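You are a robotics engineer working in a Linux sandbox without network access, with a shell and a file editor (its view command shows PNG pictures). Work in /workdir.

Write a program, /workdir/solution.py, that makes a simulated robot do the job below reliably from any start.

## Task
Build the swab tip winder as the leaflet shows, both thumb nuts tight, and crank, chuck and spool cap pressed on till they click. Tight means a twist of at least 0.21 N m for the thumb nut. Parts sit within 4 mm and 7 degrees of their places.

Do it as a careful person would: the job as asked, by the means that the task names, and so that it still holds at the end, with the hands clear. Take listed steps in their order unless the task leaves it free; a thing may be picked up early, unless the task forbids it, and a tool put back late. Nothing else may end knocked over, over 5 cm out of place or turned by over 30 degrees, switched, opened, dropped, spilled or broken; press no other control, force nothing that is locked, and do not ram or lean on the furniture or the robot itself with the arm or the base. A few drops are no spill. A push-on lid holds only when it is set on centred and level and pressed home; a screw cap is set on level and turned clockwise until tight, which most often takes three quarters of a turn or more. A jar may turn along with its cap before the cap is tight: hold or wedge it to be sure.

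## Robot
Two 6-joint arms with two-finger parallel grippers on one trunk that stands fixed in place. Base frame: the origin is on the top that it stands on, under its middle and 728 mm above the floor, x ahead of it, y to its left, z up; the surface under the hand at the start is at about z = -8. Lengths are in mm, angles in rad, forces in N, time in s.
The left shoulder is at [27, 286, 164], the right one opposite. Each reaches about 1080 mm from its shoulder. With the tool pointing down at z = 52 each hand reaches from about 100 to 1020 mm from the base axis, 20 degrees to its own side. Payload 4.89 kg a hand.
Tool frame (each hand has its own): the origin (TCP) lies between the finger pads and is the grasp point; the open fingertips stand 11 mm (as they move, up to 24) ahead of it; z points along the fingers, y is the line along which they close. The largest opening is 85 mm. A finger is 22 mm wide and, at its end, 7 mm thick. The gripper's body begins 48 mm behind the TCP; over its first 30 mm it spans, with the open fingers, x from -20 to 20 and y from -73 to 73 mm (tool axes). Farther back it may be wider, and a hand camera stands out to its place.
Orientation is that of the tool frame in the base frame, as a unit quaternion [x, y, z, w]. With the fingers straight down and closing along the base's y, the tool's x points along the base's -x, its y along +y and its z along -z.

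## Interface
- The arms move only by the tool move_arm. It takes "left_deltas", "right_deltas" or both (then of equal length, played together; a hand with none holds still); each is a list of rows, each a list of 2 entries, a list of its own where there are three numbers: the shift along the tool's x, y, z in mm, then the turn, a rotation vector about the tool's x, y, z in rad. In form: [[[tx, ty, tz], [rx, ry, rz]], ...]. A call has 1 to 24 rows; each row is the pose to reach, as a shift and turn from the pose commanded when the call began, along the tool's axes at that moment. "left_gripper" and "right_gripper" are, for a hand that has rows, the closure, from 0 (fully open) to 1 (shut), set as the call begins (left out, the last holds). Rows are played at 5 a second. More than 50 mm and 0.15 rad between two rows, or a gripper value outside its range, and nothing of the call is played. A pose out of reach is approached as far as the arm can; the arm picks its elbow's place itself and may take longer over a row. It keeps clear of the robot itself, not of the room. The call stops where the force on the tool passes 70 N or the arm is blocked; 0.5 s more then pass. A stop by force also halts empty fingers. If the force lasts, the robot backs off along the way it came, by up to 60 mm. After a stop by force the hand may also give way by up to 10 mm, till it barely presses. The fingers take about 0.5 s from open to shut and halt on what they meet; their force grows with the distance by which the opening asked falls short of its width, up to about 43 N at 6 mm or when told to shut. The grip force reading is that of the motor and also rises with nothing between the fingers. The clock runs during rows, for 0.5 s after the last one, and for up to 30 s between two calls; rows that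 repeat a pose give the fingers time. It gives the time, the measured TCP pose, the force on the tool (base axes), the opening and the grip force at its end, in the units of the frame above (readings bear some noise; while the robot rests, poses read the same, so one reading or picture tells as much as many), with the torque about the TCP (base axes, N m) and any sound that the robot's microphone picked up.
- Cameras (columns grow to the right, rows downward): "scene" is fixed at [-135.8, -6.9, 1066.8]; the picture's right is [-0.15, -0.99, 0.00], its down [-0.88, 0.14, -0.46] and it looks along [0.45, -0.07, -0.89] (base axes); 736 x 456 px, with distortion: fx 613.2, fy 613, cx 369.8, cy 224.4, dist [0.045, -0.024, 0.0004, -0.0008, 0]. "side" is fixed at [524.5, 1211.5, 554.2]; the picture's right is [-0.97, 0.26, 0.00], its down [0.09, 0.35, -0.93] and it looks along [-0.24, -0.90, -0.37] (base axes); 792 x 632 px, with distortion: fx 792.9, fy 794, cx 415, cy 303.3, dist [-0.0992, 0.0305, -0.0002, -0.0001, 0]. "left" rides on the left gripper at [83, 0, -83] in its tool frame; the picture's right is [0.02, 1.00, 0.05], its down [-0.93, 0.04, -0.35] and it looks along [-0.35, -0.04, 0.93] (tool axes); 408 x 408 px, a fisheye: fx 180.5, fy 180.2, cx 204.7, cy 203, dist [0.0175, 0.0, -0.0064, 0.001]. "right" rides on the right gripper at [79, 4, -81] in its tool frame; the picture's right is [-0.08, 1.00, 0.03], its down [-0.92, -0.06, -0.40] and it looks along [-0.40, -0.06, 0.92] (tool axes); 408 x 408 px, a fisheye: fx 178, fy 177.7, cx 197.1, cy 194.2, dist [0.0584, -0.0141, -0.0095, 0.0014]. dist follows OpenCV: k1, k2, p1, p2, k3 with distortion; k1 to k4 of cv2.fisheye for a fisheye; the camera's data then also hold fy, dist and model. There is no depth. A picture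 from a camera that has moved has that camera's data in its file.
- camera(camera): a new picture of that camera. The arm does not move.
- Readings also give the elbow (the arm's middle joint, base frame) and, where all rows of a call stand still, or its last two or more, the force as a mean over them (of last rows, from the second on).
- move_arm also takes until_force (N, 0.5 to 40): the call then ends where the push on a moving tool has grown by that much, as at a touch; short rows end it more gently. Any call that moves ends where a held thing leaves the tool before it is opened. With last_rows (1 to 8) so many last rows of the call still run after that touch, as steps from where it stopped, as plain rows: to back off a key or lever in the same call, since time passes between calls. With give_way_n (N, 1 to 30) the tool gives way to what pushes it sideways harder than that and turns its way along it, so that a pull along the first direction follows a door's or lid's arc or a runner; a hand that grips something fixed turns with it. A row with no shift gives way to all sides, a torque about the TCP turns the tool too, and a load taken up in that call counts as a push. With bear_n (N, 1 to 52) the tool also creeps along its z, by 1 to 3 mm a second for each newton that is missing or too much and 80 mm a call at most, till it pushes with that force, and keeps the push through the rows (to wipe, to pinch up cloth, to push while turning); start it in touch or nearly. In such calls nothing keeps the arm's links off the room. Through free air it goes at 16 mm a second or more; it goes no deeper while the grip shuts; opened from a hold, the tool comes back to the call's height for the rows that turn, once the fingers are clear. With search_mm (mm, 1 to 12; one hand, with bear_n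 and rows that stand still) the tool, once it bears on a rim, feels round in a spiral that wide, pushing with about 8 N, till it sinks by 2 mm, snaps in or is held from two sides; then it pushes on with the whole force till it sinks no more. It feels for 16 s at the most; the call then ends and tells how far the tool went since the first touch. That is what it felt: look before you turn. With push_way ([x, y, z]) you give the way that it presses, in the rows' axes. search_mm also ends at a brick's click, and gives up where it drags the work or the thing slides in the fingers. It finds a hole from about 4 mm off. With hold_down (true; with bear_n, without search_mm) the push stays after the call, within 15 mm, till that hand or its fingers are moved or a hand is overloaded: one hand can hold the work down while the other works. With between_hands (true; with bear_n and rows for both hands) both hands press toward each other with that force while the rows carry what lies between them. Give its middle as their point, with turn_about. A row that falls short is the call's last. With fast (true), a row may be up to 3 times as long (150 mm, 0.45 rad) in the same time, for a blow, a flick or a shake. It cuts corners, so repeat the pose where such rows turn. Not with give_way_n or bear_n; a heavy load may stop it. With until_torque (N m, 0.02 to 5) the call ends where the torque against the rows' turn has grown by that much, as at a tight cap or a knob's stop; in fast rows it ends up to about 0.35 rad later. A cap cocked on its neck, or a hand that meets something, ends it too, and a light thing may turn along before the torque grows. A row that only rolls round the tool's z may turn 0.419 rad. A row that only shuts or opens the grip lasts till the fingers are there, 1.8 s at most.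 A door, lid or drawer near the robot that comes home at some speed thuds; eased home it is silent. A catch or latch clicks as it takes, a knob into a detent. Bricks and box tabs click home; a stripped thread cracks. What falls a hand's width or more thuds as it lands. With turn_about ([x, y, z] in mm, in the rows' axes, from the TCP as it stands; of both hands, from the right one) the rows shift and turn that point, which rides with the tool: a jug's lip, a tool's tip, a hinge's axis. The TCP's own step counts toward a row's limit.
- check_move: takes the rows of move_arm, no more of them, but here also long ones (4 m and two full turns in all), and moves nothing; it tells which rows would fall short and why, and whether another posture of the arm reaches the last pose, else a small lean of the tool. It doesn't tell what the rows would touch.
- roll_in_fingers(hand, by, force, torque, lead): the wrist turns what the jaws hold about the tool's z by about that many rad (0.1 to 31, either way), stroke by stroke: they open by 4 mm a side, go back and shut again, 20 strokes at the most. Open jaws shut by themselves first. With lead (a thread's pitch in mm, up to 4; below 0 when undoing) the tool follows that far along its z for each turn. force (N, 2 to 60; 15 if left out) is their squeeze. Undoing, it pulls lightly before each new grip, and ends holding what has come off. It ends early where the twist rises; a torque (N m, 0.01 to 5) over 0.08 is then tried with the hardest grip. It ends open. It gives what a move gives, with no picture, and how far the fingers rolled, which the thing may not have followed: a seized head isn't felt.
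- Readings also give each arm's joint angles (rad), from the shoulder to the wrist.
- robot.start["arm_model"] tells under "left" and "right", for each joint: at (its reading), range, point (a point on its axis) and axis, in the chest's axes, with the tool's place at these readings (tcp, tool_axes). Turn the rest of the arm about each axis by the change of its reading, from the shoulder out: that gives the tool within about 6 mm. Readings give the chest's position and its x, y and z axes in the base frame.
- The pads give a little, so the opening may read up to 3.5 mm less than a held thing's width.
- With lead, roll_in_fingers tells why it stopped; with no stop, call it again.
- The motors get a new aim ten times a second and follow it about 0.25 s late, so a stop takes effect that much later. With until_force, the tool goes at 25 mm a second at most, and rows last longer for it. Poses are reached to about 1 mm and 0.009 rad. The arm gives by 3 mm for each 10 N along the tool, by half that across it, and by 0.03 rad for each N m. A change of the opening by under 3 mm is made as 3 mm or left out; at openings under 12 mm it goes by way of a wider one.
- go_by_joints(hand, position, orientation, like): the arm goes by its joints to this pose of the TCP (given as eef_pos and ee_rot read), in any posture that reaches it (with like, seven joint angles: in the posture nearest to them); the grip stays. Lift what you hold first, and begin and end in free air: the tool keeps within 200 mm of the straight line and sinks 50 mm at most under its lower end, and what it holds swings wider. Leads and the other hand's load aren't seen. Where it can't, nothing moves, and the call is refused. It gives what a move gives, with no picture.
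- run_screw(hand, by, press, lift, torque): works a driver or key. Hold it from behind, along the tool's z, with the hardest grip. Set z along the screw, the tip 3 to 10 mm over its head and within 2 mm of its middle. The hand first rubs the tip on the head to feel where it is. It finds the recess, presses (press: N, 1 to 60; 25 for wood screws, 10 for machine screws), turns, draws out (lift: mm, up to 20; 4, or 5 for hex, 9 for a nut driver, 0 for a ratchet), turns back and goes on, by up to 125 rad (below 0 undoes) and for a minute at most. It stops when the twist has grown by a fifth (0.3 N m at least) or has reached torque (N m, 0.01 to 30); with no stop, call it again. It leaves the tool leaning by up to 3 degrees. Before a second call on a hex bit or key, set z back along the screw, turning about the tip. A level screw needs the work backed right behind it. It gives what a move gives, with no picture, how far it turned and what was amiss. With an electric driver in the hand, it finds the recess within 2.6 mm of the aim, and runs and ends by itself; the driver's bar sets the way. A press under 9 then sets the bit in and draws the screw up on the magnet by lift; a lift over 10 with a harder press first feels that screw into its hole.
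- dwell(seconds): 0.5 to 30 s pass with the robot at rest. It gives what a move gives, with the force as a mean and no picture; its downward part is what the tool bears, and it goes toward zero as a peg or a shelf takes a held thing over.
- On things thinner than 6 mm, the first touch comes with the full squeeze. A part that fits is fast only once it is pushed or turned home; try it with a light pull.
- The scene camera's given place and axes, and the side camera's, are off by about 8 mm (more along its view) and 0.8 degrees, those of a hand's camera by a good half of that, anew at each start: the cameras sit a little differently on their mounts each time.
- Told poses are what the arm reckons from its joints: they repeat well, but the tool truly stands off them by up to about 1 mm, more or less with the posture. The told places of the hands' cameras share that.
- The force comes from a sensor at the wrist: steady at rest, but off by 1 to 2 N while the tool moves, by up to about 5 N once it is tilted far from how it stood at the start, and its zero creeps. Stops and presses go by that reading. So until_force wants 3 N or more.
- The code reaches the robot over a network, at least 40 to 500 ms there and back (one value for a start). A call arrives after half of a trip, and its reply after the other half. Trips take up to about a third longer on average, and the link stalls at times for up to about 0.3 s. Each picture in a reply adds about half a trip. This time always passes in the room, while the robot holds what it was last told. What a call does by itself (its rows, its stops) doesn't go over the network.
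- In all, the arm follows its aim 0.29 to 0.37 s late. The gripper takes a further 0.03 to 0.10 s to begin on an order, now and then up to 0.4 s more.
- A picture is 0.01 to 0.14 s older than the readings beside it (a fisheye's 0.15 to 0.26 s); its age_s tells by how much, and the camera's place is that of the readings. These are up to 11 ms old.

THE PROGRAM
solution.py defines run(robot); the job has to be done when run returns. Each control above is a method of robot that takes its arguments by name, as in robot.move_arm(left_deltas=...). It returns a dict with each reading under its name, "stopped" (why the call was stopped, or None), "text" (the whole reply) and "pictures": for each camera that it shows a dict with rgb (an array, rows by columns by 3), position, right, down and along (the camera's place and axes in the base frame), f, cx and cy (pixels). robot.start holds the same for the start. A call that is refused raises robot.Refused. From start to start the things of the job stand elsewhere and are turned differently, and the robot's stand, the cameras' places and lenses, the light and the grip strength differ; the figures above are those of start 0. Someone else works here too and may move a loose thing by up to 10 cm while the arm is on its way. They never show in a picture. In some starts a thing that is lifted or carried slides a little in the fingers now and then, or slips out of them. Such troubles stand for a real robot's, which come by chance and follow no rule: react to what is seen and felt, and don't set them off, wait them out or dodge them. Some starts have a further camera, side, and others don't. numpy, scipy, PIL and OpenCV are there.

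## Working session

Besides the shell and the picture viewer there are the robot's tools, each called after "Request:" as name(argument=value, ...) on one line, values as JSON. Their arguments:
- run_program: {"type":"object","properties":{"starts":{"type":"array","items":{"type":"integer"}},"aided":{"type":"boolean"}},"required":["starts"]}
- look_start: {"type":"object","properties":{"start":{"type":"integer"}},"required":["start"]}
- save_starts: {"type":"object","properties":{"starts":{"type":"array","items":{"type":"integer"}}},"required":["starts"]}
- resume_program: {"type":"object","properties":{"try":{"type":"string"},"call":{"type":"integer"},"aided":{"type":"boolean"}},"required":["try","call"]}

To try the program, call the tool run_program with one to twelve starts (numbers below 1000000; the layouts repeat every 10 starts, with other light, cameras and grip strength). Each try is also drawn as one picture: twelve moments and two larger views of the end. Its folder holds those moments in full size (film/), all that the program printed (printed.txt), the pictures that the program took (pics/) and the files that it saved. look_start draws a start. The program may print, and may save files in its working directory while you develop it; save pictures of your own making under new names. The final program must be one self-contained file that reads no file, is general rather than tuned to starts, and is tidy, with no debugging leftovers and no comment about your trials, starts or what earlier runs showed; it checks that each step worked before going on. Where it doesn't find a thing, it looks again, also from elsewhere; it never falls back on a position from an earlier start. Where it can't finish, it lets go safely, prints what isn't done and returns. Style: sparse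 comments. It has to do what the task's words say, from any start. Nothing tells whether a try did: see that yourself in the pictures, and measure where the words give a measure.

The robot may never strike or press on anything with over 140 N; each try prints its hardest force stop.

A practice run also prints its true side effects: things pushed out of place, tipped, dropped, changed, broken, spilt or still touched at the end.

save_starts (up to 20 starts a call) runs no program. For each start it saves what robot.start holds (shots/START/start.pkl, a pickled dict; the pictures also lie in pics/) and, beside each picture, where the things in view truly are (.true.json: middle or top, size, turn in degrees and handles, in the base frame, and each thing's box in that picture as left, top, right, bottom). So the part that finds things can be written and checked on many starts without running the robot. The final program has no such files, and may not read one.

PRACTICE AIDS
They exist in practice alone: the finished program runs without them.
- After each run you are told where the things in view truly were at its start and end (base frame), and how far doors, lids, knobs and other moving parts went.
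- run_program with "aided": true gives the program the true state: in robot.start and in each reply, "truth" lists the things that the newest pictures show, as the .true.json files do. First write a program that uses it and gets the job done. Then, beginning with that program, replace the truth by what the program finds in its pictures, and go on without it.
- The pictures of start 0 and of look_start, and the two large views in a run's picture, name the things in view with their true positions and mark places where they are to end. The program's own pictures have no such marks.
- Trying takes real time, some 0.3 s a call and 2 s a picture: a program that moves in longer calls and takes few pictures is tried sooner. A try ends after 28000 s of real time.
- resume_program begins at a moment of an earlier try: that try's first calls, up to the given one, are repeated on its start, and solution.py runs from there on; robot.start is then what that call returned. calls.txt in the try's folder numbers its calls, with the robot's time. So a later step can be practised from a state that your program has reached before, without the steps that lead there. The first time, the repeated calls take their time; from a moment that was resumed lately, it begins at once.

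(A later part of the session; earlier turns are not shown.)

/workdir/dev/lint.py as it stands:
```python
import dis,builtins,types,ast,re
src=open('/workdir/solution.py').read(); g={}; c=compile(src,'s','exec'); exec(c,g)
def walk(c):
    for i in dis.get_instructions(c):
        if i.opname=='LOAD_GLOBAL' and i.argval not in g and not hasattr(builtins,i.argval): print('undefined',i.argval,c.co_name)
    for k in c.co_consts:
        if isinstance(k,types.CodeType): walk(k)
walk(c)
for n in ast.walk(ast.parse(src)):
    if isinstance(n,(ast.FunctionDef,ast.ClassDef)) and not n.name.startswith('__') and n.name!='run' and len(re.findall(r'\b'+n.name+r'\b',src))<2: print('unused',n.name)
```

View /workdir/runs/018_start1/film.png

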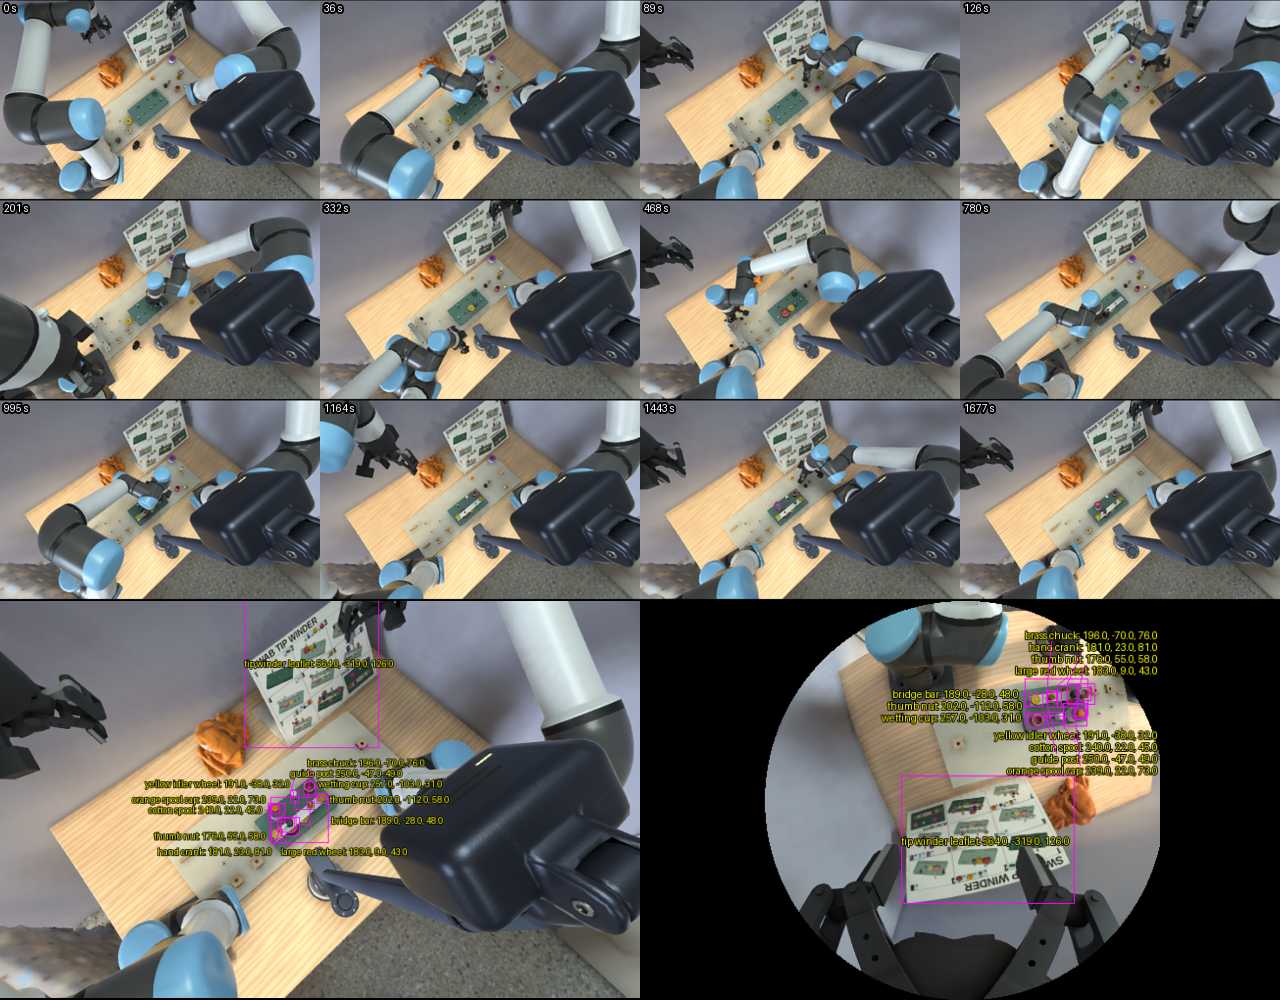

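```bash
cd /workdir/dev; cat mk.sh; ls src; wc -l src/*; cat dbg.py; cat w.sh
```

```text
#!/bin/bash
cd /workdir/dev; cat src/[a-z]_*.py $1 > ../solution.py; python lint.py; wc -l ../solution.py; date
a_geom.py
b_shape.py
c_kit.py
d_view.py
e_rig.py
f_bench.py
g_find.py
h_plan.py
i_work.py
  152 src/a_geom.py
  116 src/b_shape.py
   84 src/c_kit.py
  180 src/d_view.py
  266 src/e_rig.py
  259 src/f_bench.py
  315 src/g_find.py
  144 src/h_plan.py
  294 src/i_work.py
 1810 total

import pickle, time, traceback
cv2.setNumThreads(1)
_SHOTS = []; _LOG = []; WALL = {}; T0 = time.time(); _G = {}; _FILE = []
np.set_printoptions(precision=1, suppress=True, linewidth=200)
def log(*a, show=False):
    r = _G.get('rig'); line = f"#{getattr(r, 'ncall', 0)} t={r.now['time_s']:.0f} " + ' '.join(f'{x:.2f}' if isinstance(x, (float, np.floating)) else str(x) for x in a)
    open('log.txt', 'a').write(line + '\n')
    if show: _G['n'] = _G.get('n', 0) + 1; _G['n'] < 7 and print(line[:130])
def _short(k): return {RED: 'red', BLUE: 'blue', IDLER: 'idler'}.get(k, k.name.split()[-1])
_call = Rig.call
def _logged(self, name, **a):
    _G['rig'] = self
    if self.now['time_s'] > _G.get('t0', 0) + 520: raise SystemError('step too long')
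    t0 = time.time(); o = _call(self, name, **a); WALL[name] = WALL.get(name, 0) + np.array([1, time.time() - t0])
    self.ncall = getattr(self, 'ncall', 0) + 1
    extra = [l for l in o['text'].split('\n') if not l.startswith(('time_s', 'left_', 'right_', 'chest', 'left joints', 'right joints', 'every row', 'pictures', 'head pan', 'taken', 'truth', 'stops so far'))]
    if extra or o['stopped']:
        txt = ' | '.join(e.split('; the commanded')[0].replace('the force on the tool changed by as much as was asked', 'touch').replace('out of reach, approached as far as the arm can', 'OOR') for e in extra)
        log('   ', name, *(f'{k}={v:.3g}' for k, v in a.items() if isinstance(v, (int, float))), '|', txt[:400], show=any(w in txt for w in ('OOR', 'blocked', '70 N', 'crack')))
        if 'short by' in txt: log('      Q', [np.round(self.joints(h), 3).tolist() for h in HANDS])
    if name == 'camera':
        h = a['camera']; p = dict(o['pictures'][h]); b = _G.get('bench')
        p.update(hand=h, truth=o.get('truth'), tag=f"#{self.ncall} " + _G.get('tag', ''), now={k: v for k, v in self.now.items() if k.startswith(('left_', 'right_'))}, bench=self.bench)
        if h in HANDS: p.update(told=self.mounts[h].told, fix=self.mounts[h].fix)
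        if b: p.update(parts=[(q.kind.name, q.pose, q.seated) for q in b.parts], plate=b.plate)
        pickle.dump(p, _FILE[0]); _SHOTS.append(dict(truth=p['truth']))
    return o
Rig.call = _logged
def _true(kind, T):
    b = _G['bench']; mid = apply(T, b.scale * kind.shape.middle)
    c = [t for t in _SHOTS[-1]['truth'] or [] if t['name'] == kind.name]
    s = f"{_short(kind)} at {mid} tilt {np.degrees(angle(T[:3, 2], EZ)):.0f}"
    if c:
        t = min(c, key=lambda t: norm(t['centre'] - mid)); s += f" TRUE d={t['centre'] - mid} tilt {t['tilt']}"
    return s + f" [shot {len(_SHOTS) - 1}]"
def _wrap(owner, name, after=None, before=None, tag=False):
    f = owner[name] if isinstance(owner, dict) else getattr(owner, name)
    def g(*a, **k):
        old = _G.get('tag', '')
        if tag: _G['tag'] = _G.get('kind', '') + ' ' + name
        if before: before(*a, **k)
        try: r = f(*a, **k)
        except Failed as e:
            if not getattr(e, 'told', 0): e.told = 1; log('  FAILED in', name, ':', e, show=True)
            raise
        finally: _G['tag'] = old
        if after: after(r, *a, **k)
        return r
    if isinstance(owner, dict): owner[name] = g
    else: setattr(owner, name, g)
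G_ = globals()
_wrap(Bench, 'calibrate', lambda r, b: (_G.update(bench=b), log('calibrated', len(r), round(b.scale * 1000), b.plate[:3, 3])), tag=True)
_wrap(Bench, 'survey', lambda r, b, *a: log('survey', len(r), show=bool(a)), tag=True)
_wrap(Bench, 'regain_plate', lambda r, b: log('REGAIN plate', b.plate[:3, 3], show=True), tag=True)
_wrap(Rig, 'travel')
_wrap(Bench, 'track_plate', lambda r, b, v: log('  plate', r, (b.plate - _G['p0'])[:2, 3], round(np.degrees(wrap(heading(b.plate[:3, 0]) - heading(_G['p0'][:3, 0]))), 2), _G['share']), lambda b, v: _G.update(p0=b.plate))
_wrap(G_, 'fit_edges', lambda r, *a, **k: _G.update(share=r[2]))
_wrap(G_, 'appraise', lambda r, *a, **k: _G.setdefault('sures', []).append(int(100 * r[1])))
_wrap(G_, 'hunt', lambda r, b, v, k, *a: log('  hunt', _true(k, r[0]) if r[0] is not None else _short(k) + ' NONE', r[1], show=r[0] is None))
_wrap(Scene, 'refit', lambda r, *a: _G.update(sure=r[2]))
_wrap(Stock, 'inspect', lambda r, s, p: log('  inspect', len(r), _G.get('sure', 0), _true(p.kind, p.pose), show=not r), tag=True)
_wrap(Stock, 'lose', lambda r, s, p: log('  LOSE', _short(p.kind), p.last_seen, _G['tag'], show='check' in _G['tag']))
_wrap(Stock, 'check_round', tag=True); _wrap(Stock, 'locate', tag=True)
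_wrap(G_, 'plan', lambda m, b, p, *a: log('  plan', m.hand, 'slant', round(np.degrees(m.grip.slant)), 'w', round(m.grip.width), 'final' if m.final else 'stage', 'room', b.elbow_room(m.hand, [m.pick, m.place], 50.0)))
def _held(t):
    c = t.held @ t.move.grip.tool; pads = (tip_reach(t.width) - 8) * EZ
    return f"held {apply(c, pads) - pads} {np.degrees(rotvec(c))} w {t.rig.width(t.hand) - t.width:.1f} " + _true(t.kind, t.tool @ t.held)
_wrap(Transfer, 'pick', lambda r, t, *a: log('  pick', _G['sures'][-1:], _held(t)), tag=True)
_wrap(Transfer, 'watch', lambda r, t: log('  watch', r, _G['sures'][-7:], _held(t)), tag=True)
for n_ in ('sink', 'press', 'tighten'):
    _wrap(Transfer, n_, lambda r, t, *a, n_=n_, **k: log('  ' + n_, *a, (t.tool - t.goal)[:3, 3], 'F', t.rig.force(t.hand)))
_wrap(Transfer, 'let_go', None, lambda t: log('  let_go', (t.tool - t.goal)[:3, 3], 'F', t.rig.force(t.hand)))
_wrap(Transfer, 'set_aside', None, lambda t: log('  set_aside'))
_wrap(G_, 'confirm', lambda r, b, p, s, h: log('  confirm', r, _G.get('sure', 0), np.array(misfit(b, p, s)) * (1, 1, 57.3), _true(p.kind, p.pose), show=not r), tag=True)
_wrap(G_, 'install', lambda r, *a: _G.update(done=_G.get('done', 0) + 1), lambda st, s: (_G.update(kind=_short(s.kind), t0=st.bench.rig.now['time_s']), log('==', s.kind.name)))
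_run = run
def run(robot):
    _FILE.append(open('shots.pkl', 'wb'))
    try: _run(robot)
    except SystemError as e: print(e, _G.get('kind'))
    except Exception: print(traceback.format_exc()[-900:])
    finally:
        print('done', _G.get('done', 0), 'sim', round(_G['rig'].now['time_s']), 'wall', round(time.time() - T0), 'cpu', round(time.process_time()), 'MB', __import__('resource').getrusage(0).ru_maxrss // 1024)
        _FILE[0].close(); pickle.dump(dict(scale=_G['bench'].scale if 'bench' in _G else 1), open('extra.pkl', 'wb'))
#!/bin/bash
awk -v a=$2 -v b=$3 '{n=substr($1,2)+0} n>=a&&n<=b' /workdir/runs/$(printf %03d ${1%_*})_start${1#*_}/log.txt | uniq | sed 's/the \(left\|right\) tool went since the first touch/went/; s/stopped in row/row/; s/ hand)/)/; s/  */ /g; s/it sank and bears again, or is held from two sides/sank/; s/move_arm //; s/the arm would meet/meet/' | cut -c1-${4:-170}; echo
```

```bash
cd /workdir/dev; cat src/a_geom.py src/b_shape.py src/c_kit.py
```

```text
"""Builds the swab tip winder with two arms and their hand cameras. Lengths are in mm, angles in rad."""
import contextlib
import copy
import itertools
import re
from functools import cached_property, lru_cache

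import cv2
import numpy as np
from scipy import ndimage
from scipy.spatial.distance import cdist
from scipy.spatial.transform import Rotation

PI = np.pi
EX, EY, EZ = np.eye(3)
HANDS = ("left", "right")
OTHER = {"left": "right", "right": "left"}


class Failed(Exception):
    """A step did not work out."""


# ---------------------------------------------------------------- geometry

def unit(v):
    v = np.asarray(v, float)
    return v / np.maximum(np.linalg.norm(v, axis=-1, keepdims=True), 1e-9)


def norm(v):
    return np.linalg.norm(v, axis=-1)


def dot(a, b):
    return np.sum(a * b, -1)


def wrap(angle):
    return (angle + PI) % (2 * PI) - PI


def pose(shift=(0, 0, 0), turn=(0, 0, 0)):
    T = np.eye(4)
    T[:3, :3] = cv2.Rodrigues(np.asarray(turn, float))[0]
    T[:3, 3] = shift
    return T


def frame(origin, x, z):
    z = unit(z)
    y = unit(np.cross(z, x))
    T = np.zeros(y.shape[:-1] + (4, 4)) + np.eye(4)
    T[..., :3, :] = np.stack(np.broadcast_arrays(np.cross(y, z), y, z, origin), -1)
    return T


def inv(T):
    return np.linalg.inv(T)


def apply(T, points):
    if T.ndim == 3:
        return points @ T[:, :3, :3].transpose(0, 2, 1) + T[:, None, :3, 3]
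    return np.asarray(points, float) @ T[:3, :3].T + T[:3, 3]


def rotvec(T):
    return Rotation.from_matrix(T[:3, :3]).as_rotvec()


def raised(T, dz):
    return pose((0, 0, dz)) @ T


def turned(T, turn, about):
    return pose(about, turn) @ pose(-np.asarray(about)) @ T


def heading(v):
    return np.arctan2(v[..., 1], v[..., 0])


def level(yaw):
    return np.stack([np.cos(yaw), np.sin(yaw), np.zeros_like(yaw)], -1)


def angle(a, b):
    return np.arccos(np.clip(unit(a) @ unit(b), -1, 1))


def downward(point, yaw, lean=0.0):
    """Tool pose with the camera behind the point as seen along yaw; lean swings the fingers forward."""
    return frame(point, -level(yaw), -EZ) @ pose(turn=(0, -lean, 0))


def between(A, B, step=45.0, turn=0.13):
    D = inv(A) @ B
    w = rotvec(D)
    n = int(max(1, np.ceil(norm(D[:3, 3]) / step), np.ceil(norm(w) / turn)))
    return [A @ pose(D[:3, 3] * k / n, w * k / n) for k in range(1, n + 1)]


# ---------------------------------------------------------------- arm kinematics

MIRROR = {"left": np.array([1.0, -1, 1]), "right": np.ones(3)}
ARM_ROOT = np.array([60.0, -420, 164])
JOINT_LOW = np.array([-2.9, -1.6, 0.12, -1.1, 0.3, -2.98])
JOINT_HIGH = np.array([2.9, 1.9, 2.82, 4.7, 2.85, 2.98])


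def chain(q):
    """Joint centres and axes of the right arm for rows of joint angles."""
    q = np.atleast_2d(q)
    q0, q1, q2, q3, q4, q5 = q.T[:, :, None]
    ahead = np.cos(q0) * EX + np.sin(q0) * EY
    side = np.cos(q0) * EY - np.sin(q0) * EX
    elbow = ARM_ROOT + 425 * (np.sin(q1) * ahead + np.cos(q1) * EZ)
    wrist = elbow + 392 * (np.sin(q1 + q2) * ahead + np.cos(q1 + q2) * EZ)
    pitch = q1 + q2 - q3
    out = np.cos(pitch) * ahead - np.sin(pitch) * EZ
    z = np.cos(q4) * side - np.sin(q4) * (np.cos(pitch) * EZ + np.sin(pitch) * ahead)
    x = -np.cos(q5) * out - np.sin(q5) * np.cross(z, out)
    return side, elbow, wrist, out, x, z, wrist + 134 * side + 100 * out + 242 * z


def tool_pose(hand, q):
    x, z, tcp = (v.reshape(np.shape(q)[:-1] + (3,)) * MIRROR[hand] for v in chain(q)[4:])
    return frame(tcp, x, z)


def joints_for(hand, T, beyond=0.0):
    """Elbow-up joint angles for one tool pose or a stack of them; NaN where out of reach."""
    x, z, tcp = (np.asarray(T)[..., :3, k] * MIRROR[hand] for k in (0, 2, 3))
    r = tcp - 242 * z - ARM_ROOT
    with np.errstate(invalid="ignore"):
        q0 = heading(r) - np.arcsin(134 / norm(r[..., :2]))
        ahead, side = level(q0), level(q0 + PI / 2)
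        pitch = np.arctan2(-dot(z, ahead), -z[..., 2])
        out = np.cos(pitch)[..., None] * ahead - np.sin(pitch)[..., None] * EZ
        far, high = dot(r - 100 * out, ahead), (r - 100 * out)[..., 2]
        q2 = np.arccos((far ** 2 + high ** 2 - 425 ** 2 - 392 ** 2) / (2 * 425 * 392))
        q1 = np.arctan2(far, high) - np.arctan2(392 * np.sin(q2), 425 + 392 * np.cos(q2))
        q = np.stack([q0, q1, q2, q1 + q2 - pitch, np.arccos(dot(z, side)),
                      np.arctan2(-dot(x, np.cross(z, out)), -dot(x, out))], -1)
    return np.where(np.all((q > JOINT_LOW - beyond) & (q < JOINT_HIGH + beyond), -1, keepdims=True), q, np.nan)


def tip_reach(width):
    """How far the fingertips stand ahead of the TCP at an opening."""
    return np.sqrt(57.5 ** 2 - (width / 2 - 5.7) ** 2) - 33.0


# ---------------------------------------------------------------- shapes

def ring(r, z, count):
    a = (np.arange(count) + 0.5) * 2 * PI / count
    radial = np.column_stack([np.cos(a), np.sin(a), 0 * a])
    return r * radial + z * EZ, radial


class Lathe:
    """Solid of revolution; the profile lists (radius, height, and the colour where it changes) from the bottom."""

    def __init__(self, *profile, at=(0, 0)):
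        self.at = np.array([*at, 0.0])
        self.r, self.z = np.array([p[:2] for p in profile], float).T
        self.colours = list(itertools.accumulate((p[2] if len(p) > 2 else None for p in profile), lambda old, new: new or old))
        self.normals = unit(np.column_stack([np.diff(self.z), -np.diff(self.r)]))

    def contains(self, P, skin):
        P = P - self.at
        radius = np.interp(P[..., 2], self.z + 1e-6 * np.arange(len(self.z)), self.r, 0, 0)
        return np.hypot(P[..., 0], P[..., 1]) < radius - skin

    def creases(self):
        for k in range(1, len(self.r) - 1):
            points, radial = ring(self.r[k], self.z[k], int(14 + 2 * self.r[k]))
            faces = [n[0] * radial + n[1] * EZ for n in self.normals[k - 1:k + 1]]
            yield np.stack([points + self.at, np.cross(EZ, radial), *faces], 1)

    def outline(self, eye):
        eye = eye - self.at
        for k in np.flatnonzero(np.diff(self.z) > 2.5):
            (r0, r1), (z0, z1) = self.r[k:k + 2], self.z[k:k + 2]
            graze = (r0 + (r1 - r0) * (eye[2] - z0) / (z1 - z0)) / (np.hypot(eye[0], eye[1]) + 1e-6)
            for sign in (-1, 1) if abs(graze) < 0.95 else ():
                radial = level(heading(eye) + sign * np.arccos(graze))
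                along = (r1 - r0) * radial + (z1 - z0) * EZ
                points = self.at + r0 * radial + z0 * EZ + spread(int((z1 - z0) / 2))[:, None] * along
                yield np.stack([points, 0 * points + unit(along), 0 * points + radial], 1)

    def surface(self, pitch):
        for k, (n, colour) in enumerate(zip(self.normals, self.colours)):
            length = np.hypot(self.r[k + 1] - self.r[k], self.z[k + 1] - self.z[k])
            steps = spread(int(np.ceil(length / pitch)))
            for t in steps:
                r, z = (v[k] + t * (v[k + 1] - v[k]) for v in (self.r, self.z))
                points, radial = ring(r, z, int(np.ceil(2 * PI * r / pitch)) + 2)
                yield points + self.at, n[0] * radial + n[1] * EZ, 2 * PI * r * length / len(steps) / len(points), colour


class Box:
    """Cuboid with round holes (x, y, radius) in its top and bottom."""

    def __init__(self, low, high, colour, holes=()):
        self.mid, self.half = np.add(high, low) / 2, np.subtract(high, low) / 2
        self.colour, self.holes = colour, holes

    def contains(self, P, skin):
        return np.all(np.abs(P - self.mid) < self.half - skin, axis=-1)

    def creases(self):
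        for k, s, t in itertools.product(range(3), (-1, 1), (-1, 1)):
            along, a, b = np.roll(np.eye(3), -k, axis=0)
            steps = 2 * spread(int(2 + min(self.half[k] / 1.5, 30)))[:, None] - 1
            points = self.mid + self.half * (s * a + t * b + steps * along)
            yield np.stack(np.broadcast_arrays(points, along, s * a, t * b), 1)
        for (x, y, r), s in itertools.product(self.holes, (-1, 1)):
            points, radial = ring(r, self.mid[2] + s * self.half[2], int(14 + r))
            yield np.stack(np.broadcast_arrays(points + (x, y, 0), np.cross(EZ, radial), s * EZ, s * EZ), 1)

    def outline(self, eye):
        return ()

    def surface(self, pitch):
        for k, s in itertools.product(range(3), (-1, 1)):
            n, a, b = np.roll(np.eye(3), -k, axis=0)
            u, v = np.meshgrid(*(2 * spread(int(np.ceil(2 * self.half @ d / pitch))) - 1 for d in (a, b)))
            points = self.mid + self.half * (s * n + u.reshape(-1, 1) * a + v.reshape(-1, 1) * b)
            yield points, 0 * points + s * n, 4 * (self.half @ a) * (self.half @ b) / len(points), self.colour


def spread(count):
    return (np.arange(count) + 0.5) / count


class Shape:
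    def __init__(self, *solids, pitch=4.0):
        self.solids = solids
        self.creases = np.concatenate([c for s in solids for c in s.creases()])
        patches = [p for s in solids for p in s.surface(pitch)]
        self.points = np.concatenate([p[0] for p in patches])
        self.normals = np.concatenate([p[1] for p in patches])
        self.areas = np.concatenate([[p[2]] * len(p[0]) for p in patches])
        self.colours = np.concatenate([[p[3]] * len(p[0]) for p in patches])
        self.hull = np.concatenate([self.points, self.creases[:, 0]])
        self.middle = (self.hull.min(0) + self.hull.max(0)) / 2
        self.size = norm(self.hull - self.middle).max()

    def hidden(self, points, eye):
        rays = points[:, None] + unit(eye - points)[:, None] * np.geomspace(0.8, 70, 28)[:, None]
        return np.any([s.contains(rays, 0.25).any(1) for s in self.solids], axis=0)

    def edges(self, eye):
        """Points and tangents of the edges seen from the eye, and how much each can be trusted."""
        facing = np.einsum("nkj,nj->nk", self.creases[:, 2:], unit(eye - self.creases[:, 0]))
        flat = np.einsum("nj,nj->n", self.creases[:, 2], self.creases[:, 3])
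        border = (facing.min(1) < 0) & (facing.max(1) > 0)
        inner = (facing.min(1) > 0.3) * np.select([flat > 0.99, flat < 0.3, flat < 0.8], [1.0, 0.3, 0.15])
        lines = [o for s in self.solids for o in s.outline(eye)]
        edges = np.concatenate([self.creases[:, :3]] + lines)
        trust = np.concatenate([border + inner, np.ones(len(edges) - len(border))])
        trust = trust * norm(np.cross(edges[:, 1], unit(eye - edges[:, 0])))
        edges, trust = edges[trust > 0], trust[trust > 0]
        seen = ~self.hidden(edges[:, 0], eye)
        return edges[seen, 0], edges[seen, 1], trust[seen]



# ---------------------------------------------------------------- the kit
# Drawing sizes; the kit's scale is measured. The plate's frame lies in the middle of its top face.

def stack(*layers, at=(0, 0), foot=0.0):
    """Cylinders (radius, top height, colour) on top of each other."""
    profile = [(0, foot, layers[0][2])]
    for (r, top, colour), (r_next, _, colour_next) in zip(layers, layers[1:] + ((0, 0, None),)):
        profile += [(r, foot, colour), (r, top, colour_next if r_next > r else colour)]
        foot = top
    return Lathe(*profile, (0, foot), at=at)


def wheel(r, colour):
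    return Lathe((0, 0, "steel"), (4.9, 0), (4.9, 11, "yellow"), (11, 11), (11, 13, "black"), (r, 13), (r, 27), (r - 2, 28.7, colour),
                 (4.9, 28.7, "steel"), (4.9, 49.3), (3, 49.3), (3, 61), (0, 61))


def tilts(*degrees):
    return [np.array([np.sin(a), 0, np.cos(a)]) for a in np.radians(degrees)]


class Kind:
    """A sort of part: bands (half width, low, high, x) are where to grip it, rests which way is up when it lies about."""

    def __init__(self, name, tones, solids, bands, rests, is_round=True, ends_alike=False):
        self.name, self.tones, self.shape = name, tones.split(), Shape(*solids, pitch=2.5)
        self.bands, self.rests, self.is_round, self.ends_alike = bands, rests, is_round, ends_alike


HOLES = [(-45, -25, 5.3), (40, -25, 5.3), (25, 36, 5.3), (85, 34, 18.6)]
PLATE = Shape(Box((-120, -65, -22), (120, 65, 0), "green", HOLES), pitch=2)
POSTS = Shape(stack((4, 46, "steel"), at=(-95, -25)), stack((4, 46, "steel"), at=(85, -25)), stack((5, 21, "steel"), at=(5, -25)),
              stack((4.8, 44, "steel"), (3, 54, "steel"), at=(-50, 36)), pitch=2)
BOARD_LOW, BOARD_HIGH = np.array([-385.0, -95, -34]), np.array([395.0, 185, -22])
HOLDERS = Shape(*(Box((x - 16, y - 16, -22), (x + 16, y + 16, -8), "wood") for x, y in ((-270, -45), (-190, -40), (335, 45))),
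                *(Box((-364, y - 5, -22), (-316, y + 5, -10), "wood") for y in (-25, 115)),
                *(stack((r, -8, "steel"), at=(x, y), foot=-22) for x, y, r in ((-270, 85, 4), (-270, 25, 4), (-195, 45, 4), (240, 45, 2))),
                pitch=2)

RED = Kind("large red wheel", "red black", [wheel(28, "red")], [(28, 13, 27, 0), (4.9, 30, 49.3, 0)], tilts(0, 29.5, 126))
BLUE = Kind("small blue wheel", "blue black", [wheel(13, "blue")], [(13, 13, 27, 0), (4.9, 30, 49.3, 0)], tilts(0, 90, 106.5))
IDLER = Kind("yellow idler wheel", "yellow",
             [Lathe((0, 0, "hole"), (5.3, 0, "yellow"), (20, 0), (21.5, 1.5), (21.5, 14.5), (20, 16), (5.3, 16, "hole"), (0, 16))],
             [(21.5, 1, 15, 0)], tilts(0, 90), ends_alike=True)
SLEEVE = Kind("spacer sleeve", "black", [Lathe((0, 0, "black"), (4.4, 0), (8.8, 0), (8.8, 22), (4.4, 22), (0, 22))],
              [(8.8, 0, 22, 0)], tilts(0, 90), ends_alike=True)
BRIDGE = Kind("bridge bar", "", [Box((-104, -14, 0), (104, 14, 6), "steel", [(-90, 0, 4.6), (-40, 0, 5.7), (45, 0, 5.7), (90, 0, 4.6)])],
              [(14, 0, 6, 0)], [EZ], is_round=False, ends_alike=True)
NUT = Kind("thumb nut", "yellow", [Lathe((0, 0, "hole"), (4.2, 0, "yellow"), (8, 0), (8, 4), (14.7, 4), (14.7, 14), (4.2, 14, "hole"), (0, 14))],
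           [(14.6, 4, 14, 0)], tilts(0, 31, 90, 180))
CUP = Kind("wetting cup", "pink", [Lathe((0, 0, "pink"), (18, 0), (18, 36), (14.7, 36, "hole"), (0, 36))],
           [(18, 0, 36, 0)], tilts(0, 90, 180))
POST = Kind("guide post", "", [stack((4.9, 11, "steel"), (9, 14, "steel"), (4.9, 51, "steel"), (9, 59.5, "white"), (6.5, 64, "white"),
                                     (9, 72.5, "white"))],
            [(9, 51, 72.5, 0), (4.9, 17, 50, 0)], tilts(0, 90, 180))
SPOOL = Kind("cotton spool", "purple",
             [Lathe((0, 0, "hole"), (5.5, 0, "purple"), (23.6, 0), (23.6, 3), (21.5, 3, "white"), (21.5, 39, "purple"), (23.6, 39),
                    (23.6, 42), (5.5, 42, "hole"), (0, 42))],
             [(23.6, 0, 42, 0)], tilts(0, 90), ends_alike=True)
CHUCK = Kind("brass chuck", "yellow", [Lathe((0, 0, "black"), (3.1, 0, "yellow"), (9, 0), (9, 19), (3, 28), (0, 28))],
             [(9, 0, 19, 0)], tilts(0, 90))
CRANK = Kind("hand crank", "red black",
             [Lathe((0, 0, "black"), (3.1, 0), (11.8, 0), (11.8, 22), (0, 22)), Box((10, -5, 16.3), (42, 5, 20.5), "steel"),
              Lathe((0, 20.5, "red"), (5, 20.5), (6.6, 23.5), (6.6, 36.5), (4.5, 39), (0, 39), at=(36.2, 0))],
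             [(11.8, 0, 22, 0), (6.4, 21, 38, 36.2)], tilts(0, -28, 158) + [unit((-0.15, side, 0)) for side in (-1, 1)], is_round=False)
CAP = Kind("orange spool cap", "orange", [Lathe((0, 0, "black"), (3.1, 0, "orange"), (11, 0), (11, 13), (9.3, 15), (0, 15))],
           [(11, 0, 14, 0)], tilts(0, 90, 180))


class Step:
    """A step of the leaflet: where the part's foot sits on the plate, and at what height it meets its pin or hole."""

    def __init__(self, kind, place, meet, fit="slide", yaw=0.0):
        self.kind, self.place, self.stroke, self.fit, self.yaw = kind, np.array(place), meet - place[2], fit, yaw


STEPS = [Step(BLUE, (40, -25, -11), 0), Step(IDLER, (5, -25, 1), 21), Step(RED, (-45, -25, -11), 4),
         Step(SLEEVE, (-95, -25, 0), 46), Step(SLEEVE, (85, -25, 0), 46),
         Step(BRIDGE, (-5, -25, 22), 50),
         Step(NUT, (-95, -25, 28), 46, "screw"), Step(NUT, (85, -25, 28), 46, "screw"),
         Step(CUP, (85, 34, -11), 0), Step(POST, (25, 36, -11), 0), Step(SPOOL, (-50, 36, 0), 54),
         Step(CHUCK, (40, -25, 40), 50, "click"), Step(CRANK, (-45, -25, 40), 50, "click", PI), Step(CAP, (-50, 36, 45), 54, "click")]
```

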